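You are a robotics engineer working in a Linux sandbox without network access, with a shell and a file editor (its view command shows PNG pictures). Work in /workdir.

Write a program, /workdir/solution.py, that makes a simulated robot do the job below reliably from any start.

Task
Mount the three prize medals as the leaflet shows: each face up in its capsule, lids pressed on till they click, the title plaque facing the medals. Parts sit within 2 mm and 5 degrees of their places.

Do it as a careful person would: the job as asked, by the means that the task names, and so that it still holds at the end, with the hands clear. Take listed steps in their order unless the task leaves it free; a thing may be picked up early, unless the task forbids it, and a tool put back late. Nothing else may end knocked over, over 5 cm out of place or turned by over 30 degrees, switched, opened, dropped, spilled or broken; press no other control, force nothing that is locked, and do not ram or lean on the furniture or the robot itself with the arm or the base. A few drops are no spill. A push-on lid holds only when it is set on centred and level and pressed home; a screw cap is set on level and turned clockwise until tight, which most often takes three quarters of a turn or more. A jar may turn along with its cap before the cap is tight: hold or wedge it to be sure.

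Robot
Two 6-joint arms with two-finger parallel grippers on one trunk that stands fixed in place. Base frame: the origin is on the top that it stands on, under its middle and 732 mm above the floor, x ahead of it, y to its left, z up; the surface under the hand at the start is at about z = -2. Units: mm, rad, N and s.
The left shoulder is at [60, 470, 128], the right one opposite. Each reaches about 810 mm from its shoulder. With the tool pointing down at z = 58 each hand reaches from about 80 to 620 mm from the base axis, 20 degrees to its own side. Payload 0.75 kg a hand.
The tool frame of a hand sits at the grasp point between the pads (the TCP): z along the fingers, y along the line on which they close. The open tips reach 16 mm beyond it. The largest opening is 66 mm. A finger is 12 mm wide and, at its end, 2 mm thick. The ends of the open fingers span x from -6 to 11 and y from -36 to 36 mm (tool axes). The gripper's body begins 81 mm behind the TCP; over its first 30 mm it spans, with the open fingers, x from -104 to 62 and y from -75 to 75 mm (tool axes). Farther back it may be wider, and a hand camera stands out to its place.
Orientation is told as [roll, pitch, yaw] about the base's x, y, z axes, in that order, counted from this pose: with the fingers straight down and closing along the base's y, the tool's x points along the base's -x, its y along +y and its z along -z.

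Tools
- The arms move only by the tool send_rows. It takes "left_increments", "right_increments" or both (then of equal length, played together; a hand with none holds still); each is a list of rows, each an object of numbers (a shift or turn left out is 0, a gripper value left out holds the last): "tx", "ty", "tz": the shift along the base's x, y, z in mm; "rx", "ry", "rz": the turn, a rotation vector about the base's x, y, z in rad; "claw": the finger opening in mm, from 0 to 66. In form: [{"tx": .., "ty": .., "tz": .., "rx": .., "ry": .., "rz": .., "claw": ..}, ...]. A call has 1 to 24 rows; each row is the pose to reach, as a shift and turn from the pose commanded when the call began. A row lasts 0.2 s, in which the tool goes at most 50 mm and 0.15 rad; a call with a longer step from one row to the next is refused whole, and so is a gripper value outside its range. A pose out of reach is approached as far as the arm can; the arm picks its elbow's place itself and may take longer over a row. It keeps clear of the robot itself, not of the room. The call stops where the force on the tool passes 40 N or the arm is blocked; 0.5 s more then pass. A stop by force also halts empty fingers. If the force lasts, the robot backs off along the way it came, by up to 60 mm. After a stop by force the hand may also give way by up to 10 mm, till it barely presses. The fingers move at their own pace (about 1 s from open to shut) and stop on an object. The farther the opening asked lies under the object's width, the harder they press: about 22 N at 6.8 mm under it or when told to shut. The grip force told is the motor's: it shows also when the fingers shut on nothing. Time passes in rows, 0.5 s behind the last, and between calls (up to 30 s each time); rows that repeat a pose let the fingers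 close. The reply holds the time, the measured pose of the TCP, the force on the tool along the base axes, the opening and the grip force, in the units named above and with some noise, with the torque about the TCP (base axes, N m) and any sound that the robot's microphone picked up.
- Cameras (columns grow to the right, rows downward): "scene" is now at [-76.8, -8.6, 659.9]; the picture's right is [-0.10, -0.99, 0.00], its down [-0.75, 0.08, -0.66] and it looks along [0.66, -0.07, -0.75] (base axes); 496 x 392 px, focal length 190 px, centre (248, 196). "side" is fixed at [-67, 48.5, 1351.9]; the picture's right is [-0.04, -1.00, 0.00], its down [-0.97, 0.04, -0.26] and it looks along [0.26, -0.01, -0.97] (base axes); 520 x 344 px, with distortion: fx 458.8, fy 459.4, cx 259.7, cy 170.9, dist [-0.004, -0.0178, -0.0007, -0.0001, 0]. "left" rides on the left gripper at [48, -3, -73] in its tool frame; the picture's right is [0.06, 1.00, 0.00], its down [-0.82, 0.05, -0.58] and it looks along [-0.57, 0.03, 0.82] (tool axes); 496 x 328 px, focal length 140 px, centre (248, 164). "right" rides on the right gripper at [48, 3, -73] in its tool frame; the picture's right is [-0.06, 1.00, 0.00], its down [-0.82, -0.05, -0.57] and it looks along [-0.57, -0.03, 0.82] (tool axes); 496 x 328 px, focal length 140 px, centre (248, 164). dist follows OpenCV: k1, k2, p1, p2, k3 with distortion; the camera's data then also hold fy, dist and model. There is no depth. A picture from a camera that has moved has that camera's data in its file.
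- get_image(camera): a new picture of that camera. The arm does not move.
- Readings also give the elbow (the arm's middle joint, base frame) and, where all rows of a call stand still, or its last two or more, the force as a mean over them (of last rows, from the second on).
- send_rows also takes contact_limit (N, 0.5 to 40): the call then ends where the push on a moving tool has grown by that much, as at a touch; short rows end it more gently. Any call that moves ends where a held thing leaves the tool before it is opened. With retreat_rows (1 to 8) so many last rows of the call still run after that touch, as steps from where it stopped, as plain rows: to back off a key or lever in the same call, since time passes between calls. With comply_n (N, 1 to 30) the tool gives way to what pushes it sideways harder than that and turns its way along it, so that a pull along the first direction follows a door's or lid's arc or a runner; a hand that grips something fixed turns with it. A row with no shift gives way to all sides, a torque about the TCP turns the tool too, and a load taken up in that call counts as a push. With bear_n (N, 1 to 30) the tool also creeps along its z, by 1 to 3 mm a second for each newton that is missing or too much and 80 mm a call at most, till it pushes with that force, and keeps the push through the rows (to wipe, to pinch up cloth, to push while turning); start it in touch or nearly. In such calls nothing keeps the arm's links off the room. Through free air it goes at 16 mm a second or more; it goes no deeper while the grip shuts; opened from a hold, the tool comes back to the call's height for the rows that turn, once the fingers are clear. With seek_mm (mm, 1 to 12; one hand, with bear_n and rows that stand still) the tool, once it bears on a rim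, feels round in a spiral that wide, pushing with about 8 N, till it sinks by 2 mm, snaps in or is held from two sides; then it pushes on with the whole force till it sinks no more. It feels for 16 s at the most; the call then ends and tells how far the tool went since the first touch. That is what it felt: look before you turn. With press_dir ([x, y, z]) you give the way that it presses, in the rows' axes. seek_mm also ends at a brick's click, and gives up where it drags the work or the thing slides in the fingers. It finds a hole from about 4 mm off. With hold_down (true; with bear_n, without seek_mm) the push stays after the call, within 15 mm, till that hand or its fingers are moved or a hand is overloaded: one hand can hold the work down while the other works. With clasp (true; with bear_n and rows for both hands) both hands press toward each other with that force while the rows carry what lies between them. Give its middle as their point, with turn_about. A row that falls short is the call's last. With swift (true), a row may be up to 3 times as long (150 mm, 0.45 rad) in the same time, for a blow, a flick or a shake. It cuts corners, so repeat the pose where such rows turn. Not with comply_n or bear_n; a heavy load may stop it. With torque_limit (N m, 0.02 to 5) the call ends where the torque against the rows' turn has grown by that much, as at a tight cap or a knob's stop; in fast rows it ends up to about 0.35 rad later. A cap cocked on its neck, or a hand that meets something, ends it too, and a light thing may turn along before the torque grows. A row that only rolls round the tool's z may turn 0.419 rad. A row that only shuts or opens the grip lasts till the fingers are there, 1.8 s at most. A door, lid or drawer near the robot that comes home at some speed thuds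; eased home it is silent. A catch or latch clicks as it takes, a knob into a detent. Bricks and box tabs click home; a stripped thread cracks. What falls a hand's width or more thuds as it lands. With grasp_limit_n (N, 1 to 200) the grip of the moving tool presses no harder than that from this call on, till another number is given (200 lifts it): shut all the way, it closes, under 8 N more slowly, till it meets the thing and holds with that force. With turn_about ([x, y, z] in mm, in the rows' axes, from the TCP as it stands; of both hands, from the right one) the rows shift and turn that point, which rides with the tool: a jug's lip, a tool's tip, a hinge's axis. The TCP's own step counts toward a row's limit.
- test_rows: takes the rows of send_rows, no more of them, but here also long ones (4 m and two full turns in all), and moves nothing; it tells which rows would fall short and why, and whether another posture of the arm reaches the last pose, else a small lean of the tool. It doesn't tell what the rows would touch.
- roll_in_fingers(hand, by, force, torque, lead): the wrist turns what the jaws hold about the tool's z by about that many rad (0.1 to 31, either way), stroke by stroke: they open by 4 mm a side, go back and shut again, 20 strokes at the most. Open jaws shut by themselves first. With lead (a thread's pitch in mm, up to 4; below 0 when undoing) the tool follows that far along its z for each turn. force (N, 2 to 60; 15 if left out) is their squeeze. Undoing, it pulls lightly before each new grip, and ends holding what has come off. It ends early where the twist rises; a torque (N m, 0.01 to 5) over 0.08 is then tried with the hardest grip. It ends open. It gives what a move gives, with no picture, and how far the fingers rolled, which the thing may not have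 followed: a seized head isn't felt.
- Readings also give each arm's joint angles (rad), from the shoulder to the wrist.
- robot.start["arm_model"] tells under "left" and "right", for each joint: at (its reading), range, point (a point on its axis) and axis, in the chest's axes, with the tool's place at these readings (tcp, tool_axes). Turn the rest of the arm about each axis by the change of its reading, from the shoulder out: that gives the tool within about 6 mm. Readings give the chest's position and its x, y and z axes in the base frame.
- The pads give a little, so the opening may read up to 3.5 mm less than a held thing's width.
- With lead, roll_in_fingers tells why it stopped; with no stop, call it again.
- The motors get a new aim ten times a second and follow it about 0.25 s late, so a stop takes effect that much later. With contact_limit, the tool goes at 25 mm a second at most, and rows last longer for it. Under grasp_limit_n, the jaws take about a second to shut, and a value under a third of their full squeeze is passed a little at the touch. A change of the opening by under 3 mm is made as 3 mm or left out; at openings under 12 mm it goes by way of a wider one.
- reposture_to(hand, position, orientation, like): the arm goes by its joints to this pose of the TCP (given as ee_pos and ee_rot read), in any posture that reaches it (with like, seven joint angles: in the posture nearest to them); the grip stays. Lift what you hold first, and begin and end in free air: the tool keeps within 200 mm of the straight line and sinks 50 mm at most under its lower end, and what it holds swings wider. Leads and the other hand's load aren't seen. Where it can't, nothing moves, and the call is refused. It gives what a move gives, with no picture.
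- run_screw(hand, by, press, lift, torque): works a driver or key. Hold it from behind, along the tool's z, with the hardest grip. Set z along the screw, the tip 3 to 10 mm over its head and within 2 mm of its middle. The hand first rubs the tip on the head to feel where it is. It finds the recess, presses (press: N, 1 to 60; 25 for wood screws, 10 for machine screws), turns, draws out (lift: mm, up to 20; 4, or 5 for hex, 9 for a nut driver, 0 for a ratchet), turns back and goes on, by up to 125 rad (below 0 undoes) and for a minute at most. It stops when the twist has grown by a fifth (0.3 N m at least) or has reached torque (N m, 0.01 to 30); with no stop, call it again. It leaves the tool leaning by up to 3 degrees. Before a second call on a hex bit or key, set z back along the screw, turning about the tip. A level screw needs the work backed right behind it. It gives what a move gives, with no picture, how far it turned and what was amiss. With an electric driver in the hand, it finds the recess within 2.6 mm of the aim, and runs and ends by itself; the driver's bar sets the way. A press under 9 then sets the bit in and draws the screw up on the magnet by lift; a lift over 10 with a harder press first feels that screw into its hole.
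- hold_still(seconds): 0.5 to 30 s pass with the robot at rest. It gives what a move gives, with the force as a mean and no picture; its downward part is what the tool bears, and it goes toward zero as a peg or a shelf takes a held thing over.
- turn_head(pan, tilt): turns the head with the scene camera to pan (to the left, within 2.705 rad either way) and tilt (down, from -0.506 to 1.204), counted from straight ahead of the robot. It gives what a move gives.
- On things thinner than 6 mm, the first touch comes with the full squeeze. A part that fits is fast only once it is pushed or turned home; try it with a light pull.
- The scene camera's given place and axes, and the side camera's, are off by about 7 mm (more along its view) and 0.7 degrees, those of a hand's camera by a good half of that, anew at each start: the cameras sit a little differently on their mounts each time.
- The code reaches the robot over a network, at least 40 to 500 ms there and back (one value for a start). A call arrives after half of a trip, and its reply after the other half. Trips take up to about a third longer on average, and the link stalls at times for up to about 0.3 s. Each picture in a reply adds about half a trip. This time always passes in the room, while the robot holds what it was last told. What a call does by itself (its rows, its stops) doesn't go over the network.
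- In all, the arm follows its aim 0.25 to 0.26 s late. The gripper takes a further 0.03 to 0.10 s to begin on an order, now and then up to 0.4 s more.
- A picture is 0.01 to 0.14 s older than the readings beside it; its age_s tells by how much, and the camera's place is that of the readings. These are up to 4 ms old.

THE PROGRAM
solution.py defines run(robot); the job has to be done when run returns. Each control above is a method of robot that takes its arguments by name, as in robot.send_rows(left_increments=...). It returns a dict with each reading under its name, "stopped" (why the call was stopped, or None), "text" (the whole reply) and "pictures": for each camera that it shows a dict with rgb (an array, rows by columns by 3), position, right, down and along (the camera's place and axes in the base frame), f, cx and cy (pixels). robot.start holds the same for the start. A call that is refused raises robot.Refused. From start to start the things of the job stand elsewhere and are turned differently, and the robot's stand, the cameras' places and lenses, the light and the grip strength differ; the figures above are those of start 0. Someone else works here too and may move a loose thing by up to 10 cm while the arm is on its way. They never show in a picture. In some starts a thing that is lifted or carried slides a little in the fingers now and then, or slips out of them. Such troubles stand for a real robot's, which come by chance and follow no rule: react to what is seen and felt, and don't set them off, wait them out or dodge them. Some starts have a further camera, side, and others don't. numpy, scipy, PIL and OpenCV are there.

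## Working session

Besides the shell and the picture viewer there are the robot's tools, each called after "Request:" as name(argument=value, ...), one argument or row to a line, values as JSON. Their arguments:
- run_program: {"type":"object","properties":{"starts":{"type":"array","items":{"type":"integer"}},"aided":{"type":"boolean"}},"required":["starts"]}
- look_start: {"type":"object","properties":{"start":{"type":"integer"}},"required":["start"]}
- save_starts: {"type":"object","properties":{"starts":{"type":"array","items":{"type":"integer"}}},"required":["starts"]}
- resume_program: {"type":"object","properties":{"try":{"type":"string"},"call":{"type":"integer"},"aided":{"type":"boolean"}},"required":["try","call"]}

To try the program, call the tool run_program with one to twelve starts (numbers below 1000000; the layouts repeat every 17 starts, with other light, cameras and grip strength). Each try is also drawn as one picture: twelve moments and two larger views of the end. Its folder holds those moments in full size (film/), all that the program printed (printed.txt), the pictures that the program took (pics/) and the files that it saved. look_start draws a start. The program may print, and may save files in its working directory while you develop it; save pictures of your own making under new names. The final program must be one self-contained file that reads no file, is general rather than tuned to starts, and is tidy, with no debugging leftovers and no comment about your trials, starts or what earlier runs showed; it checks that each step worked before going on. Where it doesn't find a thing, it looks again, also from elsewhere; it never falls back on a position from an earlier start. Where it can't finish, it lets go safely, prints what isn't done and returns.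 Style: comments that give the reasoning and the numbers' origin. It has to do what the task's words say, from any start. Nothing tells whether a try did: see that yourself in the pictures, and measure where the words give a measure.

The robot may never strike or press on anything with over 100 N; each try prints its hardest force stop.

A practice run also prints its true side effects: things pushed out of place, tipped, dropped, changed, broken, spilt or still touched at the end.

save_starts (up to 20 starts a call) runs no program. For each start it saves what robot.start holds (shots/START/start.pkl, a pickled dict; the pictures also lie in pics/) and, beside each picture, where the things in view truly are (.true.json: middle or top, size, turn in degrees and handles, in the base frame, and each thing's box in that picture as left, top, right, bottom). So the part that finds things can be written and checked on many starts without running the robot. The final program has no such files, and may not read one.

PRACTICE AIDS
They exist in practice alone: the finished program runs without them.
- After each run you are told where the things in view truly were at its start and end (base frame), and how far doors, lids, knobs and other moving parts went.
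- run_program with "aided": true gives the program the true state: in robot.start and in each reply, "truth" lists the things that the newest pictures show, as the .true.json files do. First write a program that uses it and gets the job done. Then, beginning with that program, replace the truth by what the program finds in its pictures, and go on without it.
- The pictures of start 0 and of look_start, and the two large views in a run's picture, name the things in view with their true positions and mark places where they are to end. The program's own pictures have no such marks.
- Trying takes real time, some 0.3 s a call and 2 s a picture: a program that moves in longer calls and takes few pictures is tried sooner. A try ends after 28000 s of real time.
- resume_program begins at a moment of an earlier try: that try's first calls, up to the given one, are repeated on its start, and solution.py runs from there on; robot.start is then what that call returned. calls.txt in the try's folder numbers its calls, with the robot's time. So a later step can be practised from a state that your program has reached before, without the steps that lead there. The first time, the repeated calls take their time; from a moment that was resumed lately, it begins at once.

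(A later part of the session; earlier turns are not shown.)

```bash
cd /workdir && cat p4_job.py
```

```text
class Job:
    """The leaflet's steps: cups into the sockets, medals into the cups, lids on, plaque into the slot."""

    # How far the fingertips reach down a part's side. On a medal they must leave
    # enough of its 5 mm free for it to enter the cup before they meet the rim.
    OVERLAP = {"cup": 7.0, "lid": 5.0, "medal": 2.5, "plaque": 12.0}
    GRIP = 12  # N: holds every part, and is gentle on the thin capsules
    TRAVEL_Z = 72.0  # empty fingertips clear the stand's load (48 mm) here
    # What stands round the board, kept clear of with a margin: x and y range, height.
    NEIGHBOURS = (((215, 500, 228, 460), 65), ((300, 500, 228, 460), 110), ((215, 500, -440, -290), 115),
                  ((-50, 130, 490, 700), 160), ((-50, 130, -700, -490), 160))
    PLACES = np.mgrid[-190:240:2.5, -420:420:2.5, 0:1].reshape(3, -1).T

    def __init__(self, robot):
        self.robot = robot
        self.arms = [Arm(robot, "left"), Arm(robot, "right")]
        self.parts = [Disc(kind, size) for kind in ("cup", "medal", "lid") for size in ("large", "small", "medium")]
        self.parts.append(Plaque())

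    def of_kind(self, kind, part):
        return next(other for other in self.parts if (other.kind, other.size) == (kind, part.size))

    def known(self, *ignored):
        return [part for part in self.parts if part.pose is not None and part not in ignored]

    # ---- Seeing ----

    def look(self, arm):
        view = arm.picture()
        if arm.part:
            arm.part.pose = arm.tool(view.q) @ arm.held
        arm.locate(view, [part.hull(part.pose) for part in self.known()])
        return view

    def calibrate(self):
        """Find the stand, learn each arm's errors from views of it, and find the parts in the same views."""
        for arm in self.arms:
            arm.sync(arm.rest)
            arm.parked = True
        for pan, slope in ((None, None), (0.0, 0.85), (0.2, 0.95), (-0.2, 0.75)):
            if pan is not None:
                self.robot.turn_head(pan=pan, tilt=slope)
            stand, share = find_stand(View(self.robot.get_image(camera="scene")["pictures"]["scene"]))
            note('stand', share)  #D
            if share > 0.5:
                break
        else:
            raise Trouble("the stand is not to be seen")
        survey = []
        for arm in self.arms:
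            arm.base, views = inv(stand), []
            self.call(arm)
            for x, y, z, yaw in ((-45, 190, 170, 0), (30, 110, 90, -0.8), (40, 100, 80, 0.4),
                                 (55, 210, 170, 0), (150, 215, 170, 0)):
                arm.move(hand((x, arm.sign * y, z), arm.sign * yaw), claw=66)
                views.append(arm.picture())
            arm.fit_mount(views)
            for view in views + views[:1]:
                arm.locate(view)
            note(arm.side, arm.state[:6] * 57.3, arm.state[16:19], [v.info for v in views])  #D
            if sum(view.located for view in views) < 3:
                raise Trouble("the hand's camera does not find the stand")
            survey += views
        for v in survey: keep('survey', v)  #D
        self.find(survey)

    def find(self, views):
        """Give the missing parts their poses. Their rings are much alike, so the best matches choose first."""
        def free(part, places):
            apart = [other.distance(apply(inv(other.pose), places)) > 5 for other in self.known(part)]
            return np.all(apart + [np.ones(len(places))], 0)

        candidates = []
        for part in (part for part in self.parts if part.pose is None):
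            poses = part.resting(self.PLACES)
            scores = part.match(views, poses) * free(part, poses[:, :3, 3])
            for _ in range(4):
                guess = poses[scores.argmax()]
                near = sorted((view for view in views if view.sees(view.project(guess[None, :3, 3]))[0]),
                              key=lambda view: norm(view.camera[:3, 3] - guess[:3, 3]))[:3]
                if near:
                    lean = 0.1 if isinstance(part, Disc) else 0.01
                    fit = part.fit(near, guess, (4, 4, 1.5, lean, lean, part.YAW_SIGMA), (3, 2, 2))
                    candidates.append((scores.max() + fit.strength, part, fit))
                scores[norm(poses[:, :2, 3] - guess[:2, 3], axis=1) < 20] = 0
        # True parts score 0.25 to 0.38, chance matches under 0.18.
        for value, part, fit in sorted(candidates, key=lambda candidate: -candidate[0]):
            if part.pose is None and value > 0.18 and fit.share > 0.5 and free(part, fit.pose[None, :3, 3])[0]:
                part.pose = fit.pose
                note('found', part.name, value, fit.share, *versus(self, part))  #D

    def search(self, part):
        """Look for a missing part from above, then from lower down and farther out."""
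        for spots in (((-45, 190, 170), (55, 210, 170), (150, 215, 170)),
                      ((-90, 120, 120), (20, 80, 120), (130, 100, 120), (150, 280, 130), (40, 300, 130), (-60, 290, 130))):
            views = []
            for arm in sorted(self.arms, key=lambda arm: arm.parked):
                self.call(arm)
                arm.rise(self.TRAVEL_Z)
                for x, y, z in spots:
                    arm.move(hand((x, arm.sign * y, z), 0), claw=66)
                    views.append(self.look(arm))
                    keep('search', views[-1])  #D
                self.find(views)
                if part.pose is not None:
                    return
        raise Trouble("it is not to be found")

    def measure(self, part, views, spread, reaches):
        """Refit a part at rest. One that lies flat has the height of what it lies on."""
        lean = 0.08 if isinstance(part, Disc) else 0.01
        fit = part.fit(views, part.pose, (spread, spread, 1.5, lean, lean, part.YAW_SIGMA), reaches)
        x, y, z = fit.pose[:3, 3]
        support = min((TABLE_Z, 0.0, PEG_Z, FELT_Z), key=lambda height: abs(height - z))
        note('  free fit', fit.pose[:3, 3], tilt(fit.pose) * 57.3, fit.share)  #D
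        if tilt(fit.pose) < 0.09 and abs(support - z) < 2.5:
            guess = level((x, y, support), heading(fit.pose))
            fit = part.fit(views, guess, (1.5, 1.5, 0.5, 0.003, 0.003, part.YAW_SIGMA), (2, 2))
        note('  measure', fit.share, fit.hits, *versus(self, part, fit.pose), views[-1].info)  #D
        keep('measure', views[-1], rim(part, fit.pose, views[-1]))  #D
        if fit.share < 0.5:
            part.pose = None
            self.find(views[-1:])
            raise Trouble("it is not where it was")
        part.pose = fit.pose

    def check_hold(self, arm):
        """The pads give, so a held part reads up to 3.5 mm narrower than it is."""
        if not arm.part.width - 3.6 < arm.width < arm.part.width + 1.5:
            raise Trouble("it is not in the fingers")

    def measure_held(self, arm):
        """Refit the part in the fingers. It can slide along the pads and pivot between them."""
        self.check_hold(arm)
        part, view = arm.part, self.look(arm)
        sigma = (1.5, 0.5, 1.0, 0.012, 0.05, min(part.YAW_SIGMA, 0.01))
        fit = part.fit([view], view.tool @ arm.held, sigma, (3, 2, 2), arm.grip_yaw)
        if fit.share < 0.7:
            wide = part.fit([view], view.tool @ arm.held, np.multiply(sigma, (3, 1, 3, 1, 4, 1)), (9, 6, 3, 2, 2), arm.grip_yaw)
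            fit = wide if wide.share > fit.share + 0.1 else fit
        if fit.share > 0.45:
            arm.held = inv(view.tool) @ fit.pose
        part.pose = view.tool @ arm.held
        note('  held', arm.held[:3, 3], arm.held[:2, 2] * 57.3, fit.share, 'w', arm.width, 'F', arm.force, *versus(self, part), view.info)  #D
        keep('held', view, rim(part, part.pose, view), stand_outline(view.camera[:3, 3])[:, :3])  #D

    # ---- Planning ----

    def relief(self, points, ignored):
        """The height of whatever lies under the points, with 5 mm of room round the parts."""
        heights = [ground(points)] + [np.where(inside(box, points), top, TABLE_Z) for box, top in self.NEIGHBOURS]
        # The leaflet's foot is 185 mm behind the stand at the nearest; it leans back by 20 degrees.
        heights.append(np.where(abs(points[:, 1] + 30) < 255, (points[:, 0] - 185) / 0.364 + TABLE_Z, TABLE_Z))
        for part in self.known(*ignored):
            beside = part.distance(apply(inv(part.pose), np.c_[points[:, :2], np.full(len(points), part.pose[2, 3])]))
            room = 5 if isinstance(part, Disc) else 12  # the plaque stands between blocks
            heights.append(np.where(beside < room, part.hull(part.pose)[:, 2].max(), TABLE_Z))
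        return np.max(heights, 0)

    def effort(self, arm, tool, opening, ignored):
        """How awkward a pose of the hand is; 1 is as bad as one more handing over."""
        try:
            q = arm.joints(tool)
        except Trouble:
            return np.inf
        fingers = [(x, side * (opening / 2 + y), z) for side in (1, -1) for x, y, z in
                   ((-2, 0, 15.5), (9, 0, 15.5), (3, 5, 15.5), (-11, 2, -10), (14, 14, -10), (0, 25, -40))]
        body = [(x, side * y, -75) for side in (1, -1) for x, y in ((-110, 28), (68, 22), (28, 80), (-28, 80))]
        points = apply(tool, fingers + body)
        clash = max((self.relief(points, ignored) + 1 - points[:, 2]).max(), 0)
        # With the elbow straighter than 0.85 rad the tool comes to rest millimetres off.
        stretch = max(1.3 - q[2], 0) / 0.45
        return stretch ** 2 + min(clash, 3) + clash / 10 + (tilt(tool @ pose(DOWN)) / 0.6) ** 2 + (q[5] / 2.5) ** 2

    def opening(self, part):
        return min(66.0, max(part.width + 14, 30.0))

    def grasp(self, part, yaw, lean):
        """The tool's pose in the part's frame."""
        return hand((0, 0, part.height - self.OVERLAP[part.kind]), yaw, lean)

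    def seat(self, part):
        """Where a part belongs, and the height at which it enters there."""
        if part.kind == "plaque":
            return np.r_[SLOT, FLOOR_Z], SLOT_Z
        if part.kind == "cup":
            return np.r_[SOCKETS[part.size], FLOOR_Z], FELT_Z
        cup = self.of_kind("cup", part)
        return np.r_[cup.pose[:2, 3], FLOOR_Z + FOAM], FLOOR_Z + cup.height

    def best_spin(self, arm, part, grasp, yaw, place):
        """The effort of setting a part down at a place, and its turn there. Medals and plaque keep theirs."""
        spins = [0.0] if part.kind in ("medal", "plaque") else arm.bearing(place) - yaw + np.array([0, -0.5, 0.5])
        ignored = [other for other in self.parts if other.size == part.size]
        return min((self.effort(arm, level(place, spin) @ grasp, part.width + 6, ignored), spin) for spin in spins)

    def plan(self, part):
        """Choose arm, yaw and lean of the grasp, and whether the part goes straight to its seat."""
        options, place = [], self.seat(part)[0]
        detour = {"cup": 1.0, "lid": 1.0, "medal": 4.0, "plaque": np.inf}[part.kind]
        if tilt(part.pose) < 0.05 and norm(part.pose[:2, 3] - (-128, 0)) < 110:
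            detour += 3  # it lies where both arms reach it already
        for arm in self.arms:
            bearing = arm.bearing(part.pose[:3, 3]) - heading(part.pose)
            yaws = bearing + np.arange(-7, 8) * 0.25 if isinstance(part, Disc) else [-arm.sign * np.pi / 2]
            for lean in (-0.25, 0.0, 0.12, 0.25, 0.37) + (-0.5, 0.6, 0.8) * bool(tilt(part.pose) > 0.2):
                onward = None
                for yaw in yaws:
                    grasp = self.grasp(part, yaw, lean)
                    cost = self.effort(arm, part.pose @ grasp, self.opening(part), [part])
                    if cost == np.inf:
                        continue
                    if onward is None or part.kind == "medal":
                        onward = self.best_spin(arm, part, grasp, yaw, place)[0]
                    options += [(cost + onward + (lean / 0.45) ** 2, arm, yaw, lean, True),
                                (cost + detour + 0.2 + (lean / 0.9) ** 2, arm, yaw, lean, False)]
        best = min(options, key=lambda option: option[0], default=(np.inf,))
        if best[0] > 12:
            raise Trouble("neither hand can take it")
        note('PLAN', part.name, best[0], best[1].side, 'yaw', (best[2] + heading(part.pose)) * 57.3, 'lean', best[3], 'direct', best[4])  #D
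        return best[1:]

    # ---- Handling ----

    def call(self, arm):
        """Only one arm is over the board at a time."""
        for other in self.arms:
            if other is not arm:
                other.park()

    def pick(self, arm, part, yaw, lean):
        grasp, planned = self.grasp(part, yaw, lean), part.pose
        self.call(arm)
        arm.rise(self.TRAVEL_Z)
        target = part.pose @ grasp
        arm.move(shifted(target, (self.TRAVEL_Z - apply(target, TIPS)[2]) * UP), claw=66)
        first = self.look(arm)
        self.measure(part, [first], 4, (8, 4, 2, 2))
        over = self.OVERLAP[part.kind] + 4  # the tips are 4 mm over the part here
        arm.move(shifted(part.pose @ grasp, (over + 8) * UP), claw=self.opening(part), speed=22)
        arm.trim[:] = 0
        arm.settle(shifted(part.pose @ grasp, over * UP), 8, 1.0)
        self.measure(part, [first, self.look(arm)] if tilt(part.pose) > 0.05 else [self.look(arm)], 2, (4, 2, 2))
        change = gap(planned, part.pose)
        if norm(change[:3]) > 12 or norm(change[3:]) > 0.25:
            raise Trouble("it lies otherwise than planned")
        depth = 0.6 if part.kind == "medal" else 1.2
        for attempt in range(8):
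            arm.settle(part.pose @ grasp, over + 4, 0.6)
            view = self.look(arm)
            fit = part.fit([view], part.pose, (1.5, 1.5, 0.5, 0.01, 0.01, part.YAW_SIGMA), (3, 2, 2))
            if fit.share < 0.4:
                raise Trouble("it does not show between the fingers")
            part.pose = fit.pose
            error = apply(inv(part.pose) @ view.tool, TIPS) - apply(grasp, TIPS)
            note('  pre', fit.x[:3], fit.share, 'err', error, 'miss', arm.miss * 1e3, 'trim', arm.trim * 1e3)  #D
            keep('pre', view, rim(part, part.pose, view))  #D
            slack = 1 + attempt / 6
            if abs(error[2]) < depth * slack and norm(error[:2]) < 1.5 * slack:
                break
        else:
            raise Trouble("the hand does not come to rest round it")
        arm.part, arm.held, arm.grip_yaw = part, inv(view.tool) @ part.pose, yaw
        arm.held[1, 3] = 0
        arm.grip(0, self.GRIP)
        note('  grip', arm.width)  #D
        self.check_hold(arm)
        arm.move(shifted(arm.tool(), 25 * UP), speed=12)
        self.measure_held(arm)

    def carry(self, arm, target):
        """To 8 mm over the target, and no higher on the way than needed: a part that slips falls less far."""
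        part, start = arm.part, arm.tool()
        hulls = [part.hull(tool @ arm.held) for tool in (start, target)]
        sweep = np.vstack([hulls[0] + (hulls[1] - hulls[0]) * share for share in np.linspace(0, 1, 60)])
        height = self.relief(sweep, [part]).max() + 12
        lifts = [max(height - hull[:, 2].min(), least) for hull, least in zip(hulls, (0, 14))]
        arm.move(shifted(start, lifts[0] * UP), shifted(target, lifts[1] * UP), speed=24)
        self.measure_held(arm)

    def release(self, arm):
        """Open a little, with the weight off the tips, and leave straight up."""
        part = arm.part
        arm.grip(min(66, part.width + 6), ease=0.5)
        arm.part = None
        for each in self.arms:
            each.allow_shift()
        arm.move(shifted(arm.tool(), 14 * UP), speed=8)
        arm.move(shifted(arm.tool(), max(self.TRAVEL_Z - apply(arm.tool(), TIPS)[2], 15) * UP), claw=66)

    def put_down(self, arm):
        """Lay the part on the table before the board, where both arms reach it."""
        part = arm.part
        other = self.arms[arm is self.arms[0]]
        axis = arm.held[:3, 2]
        lean = np.clip(np.arctan2(-axis[0], -axis[2]), -0.15, 0.45)
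        options = []
        for y in range(-100, 101, 25):
            place = np.array([-128.0, y, TABLE_Z])
            if self.relief(place + np.vstack([ring(12) * r for r in (10, 28, 44)]), [part]).max() > TABLE_Z:
                continue
            tool = hand(place + UP * part.height, arm.bearing(place), lean)
            onward = self.effort(other, hand(place + UP * part.height, other.bearing(place), 0.1), 66, [part])
            options.append((self.effort(arm, tool, 66, [part]) + min(onward, 5) + abs(y) / 1000, tool))
        if not options:
            raise Trouble("there is no room to put it down")
        target = min(options, key=lambda option: option[0])[1]

        def clearance(tool):
            return part.hull(tool @ arm.held)[:, 2].min() - TABLE_Z

        self.carry(arm, shifted(target, -clearance(target) * UP))
        arm.move(shifted(target, (4 - clearance(target)) * UP), speed=12)
        self.measure_held(arm)
        arm.sink(clearance(arm.tool()) + 1.5)
        placed = arm.tool() @ arm.held
        self.release(arm)
        part.pose = level(np.r_[placed[:2, 3], TABLE_Z], heading(placed))
        self.measure(part, [self.look(arm)], 4, (8, 4, 2, 2))

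    def hover(self, arm, goal, weights, height):
        """Bring the held part to rest over the goal, so that sinking takes it there. Returns the way left."""
        part = arm.part
        for attempt in range(9):
            line = arm.sink_line(goal[:3, 3])
            above = height + (2 if attempt == 0 else 0)
            arm.settle(shifted(goal, -above * line) @ inv(arm.held), 8, 0.9 if attempt == 0 else 0.5)
            self.measure_held(arm)
            error = gap(goal, part.pose)
            left = error[2]
            error[:3] += line * left
            note('  hover', error[:2], left, error[3:] * 57.3, 'miss', arm.miss * 1e3, 'trim', arm.trim * 1e3)  #D
            if norm(error * weights) < 1 + attempt / 10 and -0.3 < left < 5:
                return left
        raise Trouble("the hand does not come to rest over the seat")

    def insert(self, arm):
        """Lower a cup, medal or lid into its seat. They fit with about 0.7 mm to spare all round."""
        part = arm.part
        seat, entry = self.seat(part)
        spin = self.best_spin(arm, part, inv(arm.held), arm.grip_yaw, seat)[1]
        mouth = np.r_[seat[:2], entry]
        self.carry(arm, level(mouth, spin) @ inv(arm.held))
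        arm.move(level(mouth + 12 * UP, spin) @ inv(arm.held), speed=15)
        arm.trim[:] = 0
        for attempt in range(4):
            # What the pictures cannot tell is tried out: each new attempt aims a little to another side.
            aside = 0.6 * (attempt > 0) * turn(2.1 * attempt * UP)[0]
            left = self.hover(arm, level(mouth + aside, spin), np.array([2.5, 2.5, 0, 15, 15, 0]), 2.0)
            if part.kind == "medal":  # it drops the last bit; the tips stay off the rim
                tips = min(apply(arm.tool(), [(x, 0, 15.5) for x in (-1, 7.5)])[:, 2])
                arm.sink(min(left + 2.0, tips - entry - 0.2))
                expected = entry - 0.5
            else:
                arm.sink(left + entry - seat[2] + 2.5)
                expected = seat[2] + 1.6
            self.check_hold(arm)
            view = self.look(arm)
            part.pose = view.tool @ arm.held
            note('  sunk', *versus(self, part), 'tips', apply(view.tool, TIPS), 'F', arm.force, view.info)  #D
            keep('sunk', view, rim(part, part.pose, view))  #D
            if part.pose[2, 3] < expected or part.kind == "medal":
                break
            arm.move(shifted(arm.tool(), 12 * UP), speed=8)
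            self.measure_held(arm)
        self.release(arm)
        part.pose = level(seat, spin)
        self.verify(arm, part)

    def verify(self, arm, part):
        """A part that has caught on the rim leans by 7 degrees or more, and stands 2.5 mm too high."""
        seat, view = self.seat(part)[0], self.look(arm)
        fit = part.fit([view], part.pose, (1.5, 1.5, 2, 0.08, 0.08, 0.001), (4, 2, 2))
        note('  verify', fit.share, fit.x[:3], tilt(fit.pose) * 57.3, *versus(self, part, fit.pose), view.info)  #D
        keep('verify', view, rim(part, fit.pose, view))  #D
        if part.kind == "cup":
            if fit.share < 0.5 or tilt(fit.pose) > 0.08 or norm(fit.pose[:3, 3] - seat) > 3:
                part.pose = fit.pose
                raise Trouble("it does not sit in its socket")
            part.pose = part.fit([view], part.pose, (0.6, 0.6, 0.3, 0.002, 0.002, 0.001), (2, 2)).pose
            note('  cup at', part.pose[:3, 3] - seat)  #D
        if part.kind == "lid":
            self.press(arm, part)
        part.seated = True

    def press(self, arm, lid):
        """Press on the lid's middle with both fingertips, harder and harder, till it clicks."""
        top, clicks = lid.pose[:3, 3] + lid.height * UP, arm.clicks
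        target = min((hand(top, arm.bearing(top), lean) for lean in (0, 0.12, 0.25, 0.37)),
                     key=lambda tool: self.effort(arm, shifted(tool, 3 * UP), 20, self.parts))
        arm.move(shifted(target, 14 * UP), claw=20, speed=20)
        arm.trim[:] = 0
        for attempt in range(4):
            arm.settle(shifted(target, 4 * UP), 8, 0.8)
            error = gap(target, self.look(arm).tool)
            if norm(error[:2]) < 1.8:
                break
        arm.sink(error[2] + 2)
        touch = arm.q
        for force in range(6, 40, 4):
            arm.push(touch, force)
            note('  press', force, arm.force, arm.clicks - clicks, (arm.q - touch) * 1e3)  #D
            if arm.clicks > clicks or norm(arm.force) > 32:  # the robot itself stops at 40 N
                break
        arm.push(touch, 0)
        for each in self.arms:
            each.allow_shift()
        arm.rise(self.TRAVEL_Z, 12)
        v = self.look(arm); note('  pressed', *versus(self, lid), 'board', arm.state[16:18], arm.state[18] * 57.3); keep('pressed', v)  #D
        if arm.clicks == clicks:
            raise Trouble("it did not click")

    def insert_plaque(self, arm):
        """The near end goes in first, is slid against the slot's end, and the far end follows."""
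        part = arm.part
        seat, entry = self.seat(part)
        near = np.array([0.0, arm.sign, 0.0])
        slant = 0.085  # the far end is 7.5 mm higher, so it is still out when the near one is 4 mm in
        goal = pose(turn(np.cross(UP, near) * slant), np.r_[seat[:2], entry + part.radius * slant] - 2 * near)
        self.carry(arm, goal @ inv(arm.held))
        arm.move(shifted(goal, 12 * UP) @ inv(arm.held), speed=15)
        arm.trim[:] = 0
        for attempt in range(6):
            aside = np.array([(0, 0.6, -0.6, 0, 1.1, -1.1)[attempt], 0, 0])
            left = self.hover(arm, shifted(goal, aside), np.array([2.8, 0.8, 0, 30, 60, 120]), 2.0)
            arm.sink(left + 4)
            v = self.look(arm); note('  in1', *versus(self, part, v.tool @ arm.held), arm.force); keep('in1', v)  #D
            arm.slide(3.5 * near)
            v = self.look(arm); note('  in2', *versus(self, part, v.tool @ arm.held), arm.force); keep('in2', v)  #D
            arm.sink(entry - seat[2] - 4 + part.radius * slant + 3)
            self.check_hold(arm)
            view = self.look(arm)
            part.pose = view.tool @ arm.held
            note('  sunk', *versus(self, part), 'F', arm.force); keep('sunk', view, rim(part, part.pose, view))  #D
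            if part.pose[2, 3] < seat[2] + 3:
                break
            arm.move(shifted(arm.tool(), 20 * UP), speed=8)
            self.measure_held(arm)
        else:
            raise Trouble("it does not go into the slot")
        self.release(arm)
        part.pose, part.seated = level(seat), True
        arm.move(hand((5, 0, 75), 0, 0.35)); v = self.look(arm); keep('front', v, rim(part, part.pose, v)); note('  final', *versus(self, part))  #D

    def recover(self):
        """Come to a known state with empty hands. A part that is lost is looked for anew."""
        for arm in self.arms:
            arm.regain()
            part = arm.part
            if part is None:
                continue
            try:
                self.check_hold(arm)
                self.put_down(arm)
            except Trouble:
                arm.regain()
                arm.part, part.pose = None, None
                arm.grip(self.opening(part))

    def mount(self, part):
        for _ in range(9):
            try:
                self.recover()
                if part.pose is None:
                    self.search(part)
                arm, yaw, lean, direct = self.plan(part)
                self.pick(arm, part, yaw, lean)
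                if not direct:
                    self.put_down(arm)
                    continue
                (self.insert if isinstance(part, Disc) else self.insert_plaque)(arm)
                return
            except (Trouble, self.robot.Refused) as trouble:
                note('TROUBLE', part.name, repr(trouble))  #D
                last = trouble
        raise Trouble(f"{part.name}: {last}")


def run(robot):
    job = Job(robot)
    robot.job = job  #D
    try:
        job.calibrate()
        for part in job.parts:
            job.mount(part)
    except (Trouble, robot.Refused) as trouble:
        print("Stopped -", trouble)
    job.recover()
    for arm in job.arms:
        arm.park()
    missing = [part.name for part in job.parts if not part.seated]
    print("Not done: " + ", ".join(missing) if missing else "All three medals and the plaque are mounted.")
```

```bash
cd /workdir; cat rec.py; cat dev.py; cat sh.py; cat t.py
```

```text
import pickle, traceback, time
NOTES = []
class Rec:
    def __init__(s, robot):
        s._r = robot; s.start = robot.start; s.Refused = robot.Refused; s.calls = []; s.truth = {}; s.tn = {}; s.S = None; s.job = None
        s._t(robot.start)
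    def _t(s, r):
        for t in r.get('truth') or []: s.truth[t['name']] = t; s.tn[t['name']] = len(s.calls)
    def __getattr__(s, n):
        def f(**k):
            r = getattr(s._r, n)(**k); s.calls.append((n, k, {a: b for a, b in r.items() if a != 'pictures'})); s._t(r)
            if r.get('heard') or r.get('stopped'): note('   !!', n, r.get('heard'), r.get('stopped'))
            return r
        return f
REC = [None]
def note(*a):
    np.set_printoptions(precision=1, suppress=True, linewidth=250)
    with open('notes.txt', 'a') as f: print(len(REC[0].calls), *['%.2f' % x if isinstance(x, float) else x for x in a], file=f)
def keep(tag, view, *sets, **k):
    d = dict(view.__dict__, rgb=cv2.imencode('.png', view.rgb.astype(np.uint8))[1], clear=cv2.imencode('.png', view.clear)[1])
    R = REC[0]; J = R.job
    NOTES.append(dict(tag=tag, n=len(R.calls), view=d, sets=[view.project(s) for s in sets], truth=dict(R.truth), S=R.S,
                      poses={p.name: p.pose for p in J.parts}, held=[(a.part.name, a.held.copy(), a.grip_yaw) for a in J.arms if a.part], **k))
def rim(part, placed, view):
    return apply(placed, part.outline(apply(inv(placed), view.camera[:3, 3]))[:, :3])
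def tname(p):
    return 'title plaque' if p.kind == 'plaque' else dict(small='bronze', medium='silver', large='gold')[p.size] + ' prize medal' if p.kind == 'medal' else f'{p.size} capsule {p.kind}'
def versus(job, part, placed=None):
    R = REC[0]; T = R.truth; placed = part.pose if placed is None else placed
    out = ['at', placed[:3, 3], 't%.1f' % (tilt(placed) * 57.3)]
    if R.S is None and all(k + ' prize medal' in T for k in ('gold', 'silver', 'bronze')):
        m = np.array([T[k + ' prize medal']['centre'] for k in ('gold', 'silver', 'bronze')]); d = m[1] - m[0]
        Q = turn([0, 0, (np.arctan2(d[1], d[0]) - np.pi / 2 + np.radians(T['gold prize medal']['yaw'] + 90)) / 2]); R.S = pose(Q, m.mean(0) - Q @ [110, 5 / 3, 11.4]); R.yaw0 = T['gold prize medal']['yaw']
    t = T.get(tname(part))
    if t and R.S is not None:
        out += ['TRUE' if R.tn[tname(part)] == len(R.calls) else 'old', apply(inv(R.S), t['centre']) - placed[:3, 2] * part.height / 2, 't%d' % t['tilt']] + (['y%d' % (t['yaw'] - R.yaw0)] if part.kind in ('medal', 'plaque') else [])
    return out
_run = run
def run(robot):
    REC[0] = R = Rec(robot); t0 = time.time()
    try: _run(R)
    except Exception: note(traceback.format_exc()); print(traceback.format_exc()[-600:])
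    note('END real', time.time() - t0, 'cpu', time.process_time())
    pickle.dump(dict(start=robot.start, calls=R.calls, notes=NOTES), open('log.pkl', 'wb'))
import pickle,glob,sys
for f in ('p1_geom.py','p2_vision.py'): exec(open(f).read())
from mont import mont
from scipy.optimize import least_squares
np.set_printoptions(precision=2,suppress=True,linewidth=170)
TAB=pickle.load(open('tab.pkl','rb'))
def rpose(r,h): return pose(Rotation.from_euler('xyz',r[h+'_ee_rot']).as_matrix()@DOWN,r[h+'_ee_pos'])
def layout(f): return TAB[int(f.split('start')[1].split('/')[0])%17]
def standpose(T):
    m=np.array([T[k+' prize medal']['centre'] for k in('gold','silver','bronze')]); p=np.array(T['title plaque']['centre'])
    yaw=np.radians(T['title plaque']['yaw']+90); R=turn([0,0,yaw])
    return pose(R,m.mean(0)-R@[110,5/3,11.4])
def draw(view,sets,box=None,k=3):
    im=view.rgb.astype(np.uint8); x0,y0,x1,y1=box or (0,0,496,328)
    im=cv2.warpAffine(im,np.array([[k,0,(-x0+.5)*k-.5],[0,k,(-y0+.5)*k-.5]],float),(int((x1-x0)*k),int((y1-y0)*k)),flags=cv2.INTER_CUBIC)
    for uv,c in zip(sets,[(255,255,0),(0,255,255),(255,0,255),(255,0,0)]*9):
        for u in uv:
            if abs(u).max()<2e3: cv2.circle(im,tuple(np.round(((u-[x0,y0]+.5)*k-.5)*16).astype(int).tolist()),14,c,-1,cv2.LINE_AA,4)
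    return im
exec(open('p3_arm.py').read())
class Fake:
    def __init__(s,start): s.start=start
def loadcal():
    O={}
    for k,V in pickle.load(open('cal.pkl','rb')).items():
        O[k]=[]
        for d in V:
            v=View.__new__(View); v.__dict__.update(d); v.rgb=v.rgb.astype(np.float32); O[k].append(v)
    return O
def crop(v,p,sets=(),half=42,size=380):
    u=v.project(np.array(p,float)); return draw(v,sets,(u[0]-half,u[1]-half,u[0]+half,u[1]+half),size/2/half)[:size-1,:size-1]
def rect(v,o,a,b,na,nb,k=8,grid=10):
    A,B=np.meshgrid(np.arange(na*k)/k,np.arange(nb*k)/k); P=np.array(o)+A[...,None]*np.array(a)+B[...,None]*np.array(b)
    return np.clip(v.sample(v.project(P),order=cv2.INTER_CUBIC),0,255)
def load(run):
    d=pickle.load(open(sorted(glob.glob('runs/%s*/log.pkl'%run))[-1],'rb'))
    for n in d['notes']:
        v=View.__new__(View); v.__dict__.update(n['view']); v.rgb=cv2.imdecode(v.rgb,-1).astype(np.float32); v.clear=cv2.imdecode(v.clear,-1); n['v']=v
    return d
def note(*a): print(*['%.2f' % x if isinstance(x, float) else x for x in a])
def keep(*a,**k): pass
def rim(part, placed, view): return apply(placed, part.outline(apply(inv(placed), view.camera[:3, 3]))[:, :3])
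def versus(job,part,placed=None): return [(part.pose if placed is None else placed)[:3,3]]
exec(open('p4_job.py').read())
# python3 sh.py RUN tagfilter [n0 n1 [box [scale]]] : montage of kept views
exec(open('dev.py').read())
d=load(sys.argv[1]); ims=[]
N=[n for n in d['notes'] if sys.argv[2]=='.' or any(t in n['tag'] for t in sys.argv[2].split(','))]
if len(sys.argv)>3: N=[n for n in N if int(sys.argv[3])<=n['n']<=int(sys.argv[4])]
box=eval(sys.argv[5]) if len(sys.argv)>5 else (168,70,328,200); k=400/(box[2]-box[0])*(float(sys.argv[6]) if len(sys.argv)>6 else 1)
for n in N[:12]:
    im=draw(n['v'],n['sets'],box,k); cv2.putText(im,'%d %s'%(n['n'],n['tag']),(20,12),0,.4,(255,255,255)); ims.append(im)
mont(ims,'v/a.png',min(len(ims),max(1,int(1610/ims[0].shape[1]))),1)
exec(open('dev.py').read())
import time
def tn(p): return 'title plaque' if p.kind=='plaque' else dict(small='bronze',medium='silver',large='gold')[p.size]+' prize medal' if p.kind=='medal' else f'{p.size} capsule {p.kind}'
_note=note
for L in range(17):
    s=pickle.load(open('shots/%d/start.pkl'%L,'rb')); J=Job(Fake(s)); T=TAB[L]; Si=inv(standpose(T)); note=lambda *a:None
    for a in J.arms: a.base=Si
    for p in J.parts:
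        t=T[tn(p)]; c=apply(Si,t['centre']); P=level(c-UP*p.height/2)
        if t['tilt']>3:
            q=c*[1,1,0]; w=unit(q-np.array([np.clip(q[0],-60,150),np.clip(q[1],-290,290),0])); R=turn(np.cross(UP,w)*np.radians(t['tilt'])); P=pose(R,c-R[:,2]*p.height/2)
        p.pose=P
    o=[]; t0=time.time()
    for p in J.parts:
        for k in range(3):
            got=[]; note=lambda *a:got.append(a)
            try: arm,yaw,lean,direct=J.plan(p)
            except Trouble as e: o.append('FAIL '+p.name); break
            g=got[0]; o.append('%s%s:%s%.0f/%.0f%s(%.1f)'%(p.size[0],p.kind[0],arm.side[0].upper(),wrap(g[5]/57.3)*57.3,lean*57.3,'' if direct else '>',g[2]))
            if direct: p.pose=level(J.seat(p)[0]); break
            p.pose=level((-128,0,TABLE_Z))
    print(L,' '.join(o),'%.0fs'%(time.time()-t0))
```

```bash
cd /workdir && ls runs | tail -5; ls runs/016_start0; cut -c1-200 runs/016_start0/notes.txt | head -90
```

```text
012_start0
013_start0
014_start0
015_start0
016_start0
calls.txt
film
film.png
log.pkl
notes.txt
pics
printed.txt
solution.py
3 stand 0.80
13 left mount 0.92 [-1.4 -1.1  5.1]
13 left [-0.1 -0.2  0.4 -0.4  1.9  3.3] [-1.7 -0.2 -0. ] [[(194, 199), (53, 57)], [(75, 80), (39, 43)], [(78, 90), (25, 34)], [(101, 121), (28, 32)], [(0, 0), (35, 39)]]
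24 right mount 0.81 [-1.3  0.6 -3.9]
24 right [ 0.3  0.4 -0.3 -0.6  2.   4.2] [ 0.4 -1.4  0. ] [[(184, 205), (53, 55)], [(89, 99), (43, 43)], [(101, 106), (30, 35)], [(101, 146), (35, 35)], [(0, 0), (41, 41)]]
24 found medium cup 0.38 0.96 at [ 13.1 282.6  -0.7] t1.9 TRUE [ 12.7 283.9  -0.1] t0
24 found large cup 0.37 0.92 at [-25.3 174.9   1.7] t1.3 TRUE [-25.2 174.6  -0.1] t0
24 found small lid 0.34 0.88 at [ 126.7 -194.2   -2.2] t3.6 TRUE [ 128.1 -194.8   -0.1] t0
24 found large medal 0.32 0.93 at [109.8 -90.2   8.6] t1.9 TRUE [110.2 -89.9   8.9] t0 y0
24 found small medal 0.31 0.97 at [109.6   0.3   7.6] t1.6 TRUE [109.8  -0.4   8.9] t0 y0
24 found small cup 0.30 0.87 at [-54.6 275.6   3.8] t1.8 TRUE [-55.  277.8  -0.1] t0
24 found medium lid 0.30 0.76 at [ -83.9 -177.8   -5. ] t26.2 TRUE [ -84.8 -177.7   -2.6] t27
24 found medium medal 0.29 0.88 at [109.3  95.6   8.4] t1.5 TRUE [110.   95.1   8.9] t0 y0
24 found large lid 0.26 0.76 at [ -79.7 -323.2  -10.2] t13.1 TRUE [ -79.  -323.9   -6. ] t16
24 PLAN large cup 0.00 left yaw -48.58 lean 0.00 direct True
27   free fit [-25.2 175.3  -0. ] 0.48 1.00
27   measure 1.00 96 at [-25.1 175.3  -0.1] t0.0 TRUE [-25.  174.6  -0.1] t0 [(58, 58), (39, 39)]
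30   free fit [-25.4 175.2   0.1] 0.54 0.97
30   measure 0.98 94 at [-25.4 175.3   0.2] t0.0 TRUE [-25.  174.6  -0.1] t0 [(44, 44), (30, 30)]
32   pre [-0.1 -0.1 -0. ] 0.92 err [-0.5  0.8  0.2] miss [-0.1  6.1 -6.   0.1  3.9 -0.4] trim [ 2.8  1.  -2.3 -4.   1.8  5.5]
34   grip 51.40
36   held [ 2.6 -0.1 25.9] [0.5 0.4] 0.90 w 51.40 F [ 0.9  1.1 -4.3] at [-25.2 175.6  25.1] t0.8 TRUE [-25.  175.5  25.9] t0 [(31, 31), (30, 30)]
38   held [ 2.7 -0.1 25.7] [0.3 0.3] 0.88 w 51.40 F [-2.8  7.9 -0.7] at [-11.2   0.7  34. ] t0.4 TRUE [-10.8   0.2  33.9] t1 [(90, 93), (27, 27)]
41   held [ 2.7 -0.1 25.6] [0.2 0.3] 0.87 w 51.40 F [ 0.  -0.7  2.4] at [-9.4 -1.4 25.6] t0.1 TRUE [-9.6 -1.8 25.9] t1 [(85, 92), (26, 26)]
41   hover [ 0.6 -0.7] 4.32 [-0.1 -0.1 -0.2] miss [ 0.7 -1.2  3.4 -0.6  0.   0.7] trim [ 0.6 -1.1  3.  -0.6  0.   0.7]
43   held [ 2.7 -0.1 25.6] [0.1 0.2] 0.87 w 51.40 F [0.3 0.  3.1] at [-10.1   0.4  23.6] t0.1 TRUE [-9.8  0.2 23.9] t1 [(83, 83), (25, 25)]
43   hover [0.1 0.8] 2.31 [ 0.  -0.  -0.1] miss [ 0.3  3.2 -4.7 -0.5  3.7  1.2] trim [ 0.8  0.6  0.7 -0.8  1.9  1.2]
45   held [ 2.7 -0.1 25.6] [0.1 0.2] 0.89 w 51.40 F [0.2 0.  3.2] at [-10.5  -0.2  23.6] t0.1 TRUE [-9.7 -0.7 23.9] t1 [(83, 86), (25, 25)]
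45   hover [-0.3  0.2] 2.28 [ 0.1  0.1 -0.1] miss [ 0.3 -0.6  2.  -2.9 -3.7  2.3] trim [ 0.9  0.2  1.7 -2.3  0.   2.4]
47   sunk at [-10.4   0.5  18.1] t0.4 TRUE [-9.8  0.3 17.9] t5 tips [-10.6   1.   28.2] F [-1.3  4.6  6.5] [(83, 85), (23, 23)]
49   held [ 3.5 -0.2 25.4] [-4.6  0.5] 0.94 w 51.40 F [ 0.8 -0.4 -4. ] at [-11.    1.4  28.6] t5.1 TRUE [-11.2   0.8  28.9] t5 [(82, 85), (27, 27)]
51   held [ 3.5 -0.2 25.3] [-4.9  0.7] 0.94 w 51.40 F [0.9 0.1 2.5] at [-10.5  -1.7  24.9] t0.3 TRUE [-10.6  -1.8  24.9] t0 [(85, 92), (23, 24)]
51   hover [-0.1 -0.6] 3.58 [ 0.3 -0.  -0.1] miss [-3.5 -1.6  1.1  5.3  1.4 -4.6] trim [-2.2 -1.2  2.7  2.5  1.3 -1.7]
53   held [ 3.5 -0.2 25.3] [-4.9  0.7] 0.93 w 51.40 F [ 0.9 -0.3  2.6] at [-10.1   0.4  23.5] t0.1 TRUE [-9.8  0.3 23.9] t0 [(78, 84), (25, 25)]
53   hover [0.4 1.3] 2.21 [0.1 0.  0. ] miss [ 2.4  1.9 -2.4 -1.5 -1.   0.2] trim [-1.  -0.3  1.5  1.7  0.8 -1.6]
55   held [ 3.5 -0.2 25.3] [-4.9  0.7] 0.94 w 51.40 F [1.1 0.8 2.7] at [-10.9   0.3  23.2] t0.2 TRUE [-10.9   0.1  22.9] t0 [(78, 80), (26, 26)]
55   hover [-0.4  1.1] 1.85 [-0.1  0.2 -0.2] miss [ 2.2  3.3 -5.8 -5.1  1.8  7.8] trim [ 0.1  1.4 -1.4 -0.8  1.7  2.3]
57   held [ 3.5 -0.2 25.3] [-4.9  0.7] 0.93 w 51.40 F [0.1 0.9 1.4] at [-10.3  -0.7  22.9] t0.1 TRUE [-9.7 -0.7 22.9] t0 [(79, 87), (24, 24)]
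57   hover [0.2 0.1] 1.62 [0.  0.  0.2] miss [ 0.8 -0.4 -0.4 -1.7  0.  -2.8] trim [ 0.5  1.2 -1.6 -1.6  1.7  0.9]
59   sunk at [-10.7   0.5  16.6] t0.7 TRUE [-10.9   0.2  16.9] t1 tips [-10.9   1.   26.4] F [ 0.3 -0.7  3. ] [(82, 83), (22, 22)]
64   verify 1.00 [-0.2  0.4 -0.1] 0.45 at [-10.5   0.4  15.9] t0.4 TRUE [-9.9  0.2 15.9] t0 [(111, 112), (36, 36)]
64   cup at [-0.1  0.5 -0. ]
64 PLAN small cup 0.01 left yaw -38.19 lean 0.00 direct True
66   free fit [-55.1 277.1  -0.5] 0.82 1.00
66   measure 1.00 96 at [-54.9 277.   -0.6] t0.0 TRUE [-54.9 278.1  -0.1] t0 [(3, 3), (31, 34)]
69   free fit [-55.8 278.1  -1.1] 0.64 0.93
69   measure 0.90 86 at [-56.  278.2  -0.7] t0.0 TRUE [-54.9 278.1  -0.1] t0 [(0, 0), (14, 18)]
71   pre [-0.1 -0.3 -0.1] 0.97 err [-0.5 -0.   0.4] miss [-2.5  0.4  0.2  0.4 -1.6  1.3] trim [-5.3 -3.5  0.6  1.3 -0.3 -6.8]
73   grip 37.10
75   held [ 3.  -0.1 26.1] [-0.1  0.1] 0.89 w 37.10 F [ 0.4  0.  -4.2] at [-56.  277.5  26.2] t0.1 TRUE [-55.7 277.   26.9] t0 [(0, 0), (16, 19)]
77   held [ 2.9 -0.1 26.1] [0.1 0.2] 0.93 w 37.10 F [-2.7  6.7 -0.7] at [-10.3  75.7  36. ] t0.3 TRUE [-10.5  74.5  35.9] t0 [(52, 60), (23, 25)]
80   held [ 2.9 -0.1 26. ] [-0.   0.3] 0.94 w 37.10 F [ 1.1 -0.7  1.6] at [-9.4 74.7 25.2] t0.1 TRUE [-9.4 73.7 24.9] t0 [(51, 59), (22, 23)]
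80   hover [ 0.5 -0.6] 3.87 [ 0.1 -0.  -0.1] miss [-0.8 -1.7  3.3  1.3  0.1 -2.2] trim [-0.7 -1.5  3.   1.2  0.1 -1.9]
82   held [ 3.  -0.1 26. ] [-0.1  0.4] 0.93 w 37.10 F [-0.2 -0.9  2.1] at [-10.9  76.4  23.2] t0.0 TRUE [-10.6  75.6  22.9] t0 [(45, 45), (20, 21)]
82   hover [-0.7  0.7] 1.90 [ 0.  -0.  -0.3] miss [-0.6  2.3 -4.1  0.2  2.   2.6] trim [-1.  -0.4  1.   1.3  1.1 -0.7]
84   held [ 3.  -0.1 26. ] [-0.1  0.4] 0.94 w 37.10 F [0.2 0.2 3.6] at [-10.1  75.4  23.3] t0.0 TRUE [-9.5 74.7 23.9] t0 [(46, 54), (21, 22)]
84   hover [ 0.  -0.3] 2.02 [-0.   0.  -0.1] miss [ 0.1 -1.   2.  -1.1 -1.5  0.6] trim [-0.9 -0.9  2.   0.7  0.4 -0.4]
86   sunk at [-11.2  76.9  16.1] t0.8 TRUE [-10.7  75.7  15.9] t0 tips [-11.2  77.1  26.5] F [-0.2  1.5  5.9] [(42, 42), (20, 21)]
91   verify 1.00 [-0.4  0.3 -0.6] 1.18 at [-10.7  76.4  15.4] t1.2 TRUE [-10.6  75.4  15.9] t0 [(76, 77), (35, 38)]
91   cup at [-0.5  0.8 -0.1]
91 PLAN medium cup 0.57 left yaw -15.08 lean 0.12 direct True
93   free fit [ 12.5 283.3  -1. ] 0.28 1.00
93   measure 1.00 96 at [ 12.4 283.3  -0.6] t0.0 TRUE [ 12.9 284.1  -0.1] t0 [(21, 21), (29, 30)]
96   free fit [ 12.  283.9  -0.7] 0.71 0.95
96   measure 0.96 92 at [ 12.3 283.9  -0.8] t0.1 TRUE [ 12.9 284.1  -0.1] t0 [(1, 1), (17, 22)]
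98   pre [-0.4 -0.2  0.1] 0.95 err [ 0.1 -0.3 -0.2] miss [-3.8  0.3 -0.8  4.3  1.7 -4.2] trim [-0.1 -2.   1.2  0.1 -2.  -2.7]
100   grip 44.30
102   held [ 4.6 -0.2 25.3] [-7.5  0.4] 0.98 w 44.30 F [ 0.8 -0.5 -3.2] at [ 12.8 282.9  26.4] t0.5 TRUE [ 12.9 283.1  27.9] t0 [(6, 6), (8, 12)]
105   held [ 4.7 -0.1 25.2] [-7.4  0.4] 0.96 w 44.30 F [-4.1 10.8 -1.2] at [-11.9 -79.3  45.3] t0.1 TRUE [-11.6 -79.4  45.9] t0 [(42, 45), (22, 23)]
108   held [ 4.7 -0.2 25.2] [-7.4  0.4] 0.98 w 44.30 F [-0.4 -1.7  1.6] at [-10.  -79.9  26.3] t0.2 TRUE [ -9.6 -79.2  26.9] t1 [(40, 41), (21, 21)]
108   hover [ 0.1 -1.1] 5.01 [-0.2 -0.1 -0.4] miss [-0.6  0.1  3.4 -2.2  1.   6.1] trim [-0.6  0.1  3.  -2.   0.9  5.5]
110   held [ 4.7 -0.2 25.1] [-7.5  0.4] 0.95 w 44.30 F [ 1.9 -1.3  2. ] at [ -9.8 -76.9  23.1] t0.3 TRUE [ -9.8 -77.1  22.9] t0 [(33, 38), (20, 20)]
110   hover [0.5 1.4] 1.79 [0.2 0.1 0.1] miss [ 1.6  0.3 -1.7 -1.7 -0.3  0.5] trim [ 0.2  0.3  2.2 -2.8  0.7  5.7]
112   held [ 4.7 -0.2 25.1] [-7.4  0.4] 0.98 w 44.30 F [ 0.9 -2.2  1.8] at [-10.3 -79.   23.3] t0.2 TRUE [ -9.7 -78.2  23.9] t1 [(39, 40), (19, 21)]
112   hover [-0.1 -0.7] 2.01 [-0.  -0.2 -0.1] miss [-0.3  0.5 -1.   0.6 -0.2 -2.1] trim [ 0.1  0.5  1.7 -2.5  0.6  4.7]
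114   held [ 4.7 -0.2 25.1] [-7.4  0.4] 0.96 w 44.30 F [ 0.9 -1.5  2.8] at [ -9.  -77.9  23.6] t0.2 TRUE [ -8.8 -77.1  23.9] t1 [(36, 38), (19, 20)]
114   hover [1.3 0.5] 2.33 [ 0.1 -0.2  0. ] miss [ 1.  -0.1  0.9  2.2 -1.4 -0.4] trim [ 0.6  0.4  2.2 -1.4 -0.1  4.5]
116   held [ 4.7 -0.2 25.1] [-7.5  0.4] 0.95 w 44.30 F [1.1 0.1 2.9] at [-10.4 -76.9  23. ] t0.2 TRUE [ -9.8 -77.1  22.9] t0 [(31, 33), (21, 21)]
116   hover [-0.1  1.4] 1.72 [0.2 0.1 0. ] miss [ 0.8  1.4 -3.3 -1.2  0.2 -0.8] trim [ 1.   1.2  0.5 -2.1  0.   4.1]
118   held [ 4.7 -0.2 25.1] [-7.5  0.4] 0.96 w 44.30 F [ 0.7 -1.2  2. ] at [-10.2 -77.7  22.8] t0.3 TRUE [ -9.8 -77.2  22.9] t1 [(30, 37), (21, 21)]
118   hover [0.1 0.6] 1.50 [ 0.1 -0.3 -0. ] miss [-1.3  1.3 -3.5  4.4  3.2 -2. ] trim [ 0.3  1.8 -1.3  0.1  1.6  3.1]
120   sunk at [-10.3 -77.6  18. ] t0.5 TRUE [ -9.8 -77.1  17.9] t6 tips [-10.2 -77.8  27.7] F [-0.9  5.1  4.7] [(35, 37), (20, 20)]
122   held [ 5.8 -0.1 24.7] [-13.4   0.2] 0.99 w 44.30 F [ 0.   0.1 -2.8] at [-10.6 -78.1  29. ] t6.7 TRUE [-10.  -78.2  29. ] t6 [(39, 41), (21, 22)]
124   held [ 5.9 -0.1 24.6] [-13.5   0.1] 0.96 w 44.30 F [ 0.6 -1.7  1.5] at [-11.3 -79.3  23.5] t0.4 TRUE [-10.6 -79.2  23.9] t0 [(36, 38), (20, 21)]
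124   hover [-0.8 -0.4] 2.15 [ 0.4 -0.  -0. ] miss [-2.7 -3.7  0.2  2.1 -1.5 -3.5] trim [-2.1 -1.5 -1.1  2.   0.3 -0.1]
126   held [ 5.9 -0.1 24.6] [-13.5   0.1] 0.95 w 44.30 F [ 0.1 -1.   2.5] at [ -9.4 -79.2  25.3] t0.2 TRUE [ -8.6 -79.1  25.9] t1 [(36, 42), (21, 21)]
126   hover [ 1.  -0.1] 4.05 [-0.2 -0.1 -0. ] miss [ 1.6  2.2  2.3 -3.6  0.9  2.2] trim [-1.3 -0.4  0.1  0.3  0.7  1. ]
128   held [ 5.9 -0.1 24.6] [-13.5   0.1] 0.95 w 44.30 F [ 1.1 -0.7  2.7] at [ -9.6 -79.2  24.2] t0.1 TRUE [ -9.6 -79.2  23.9] t1 [(39, 40), (20, 21)]
128   hover [ 0.9 -0.2] 2.93 [ 0.1 -0.1  0. ] miss [ 0.5 -3.1  8.6  0.8 -6.9  0.7] trim [-1.1 -1.9  4.4  0.6 -2.7  1.4]
130   held [ 5.9 -0.1 24.6] [-13.5   0.1] 0.96 w 44.30 F [-0.3  0.   2.9] at [-11.3 -78.4  24.1] t0.2 TRUE [-10.7 -78.2  23.9] t0 [(34, 39), (21, 21)]
```

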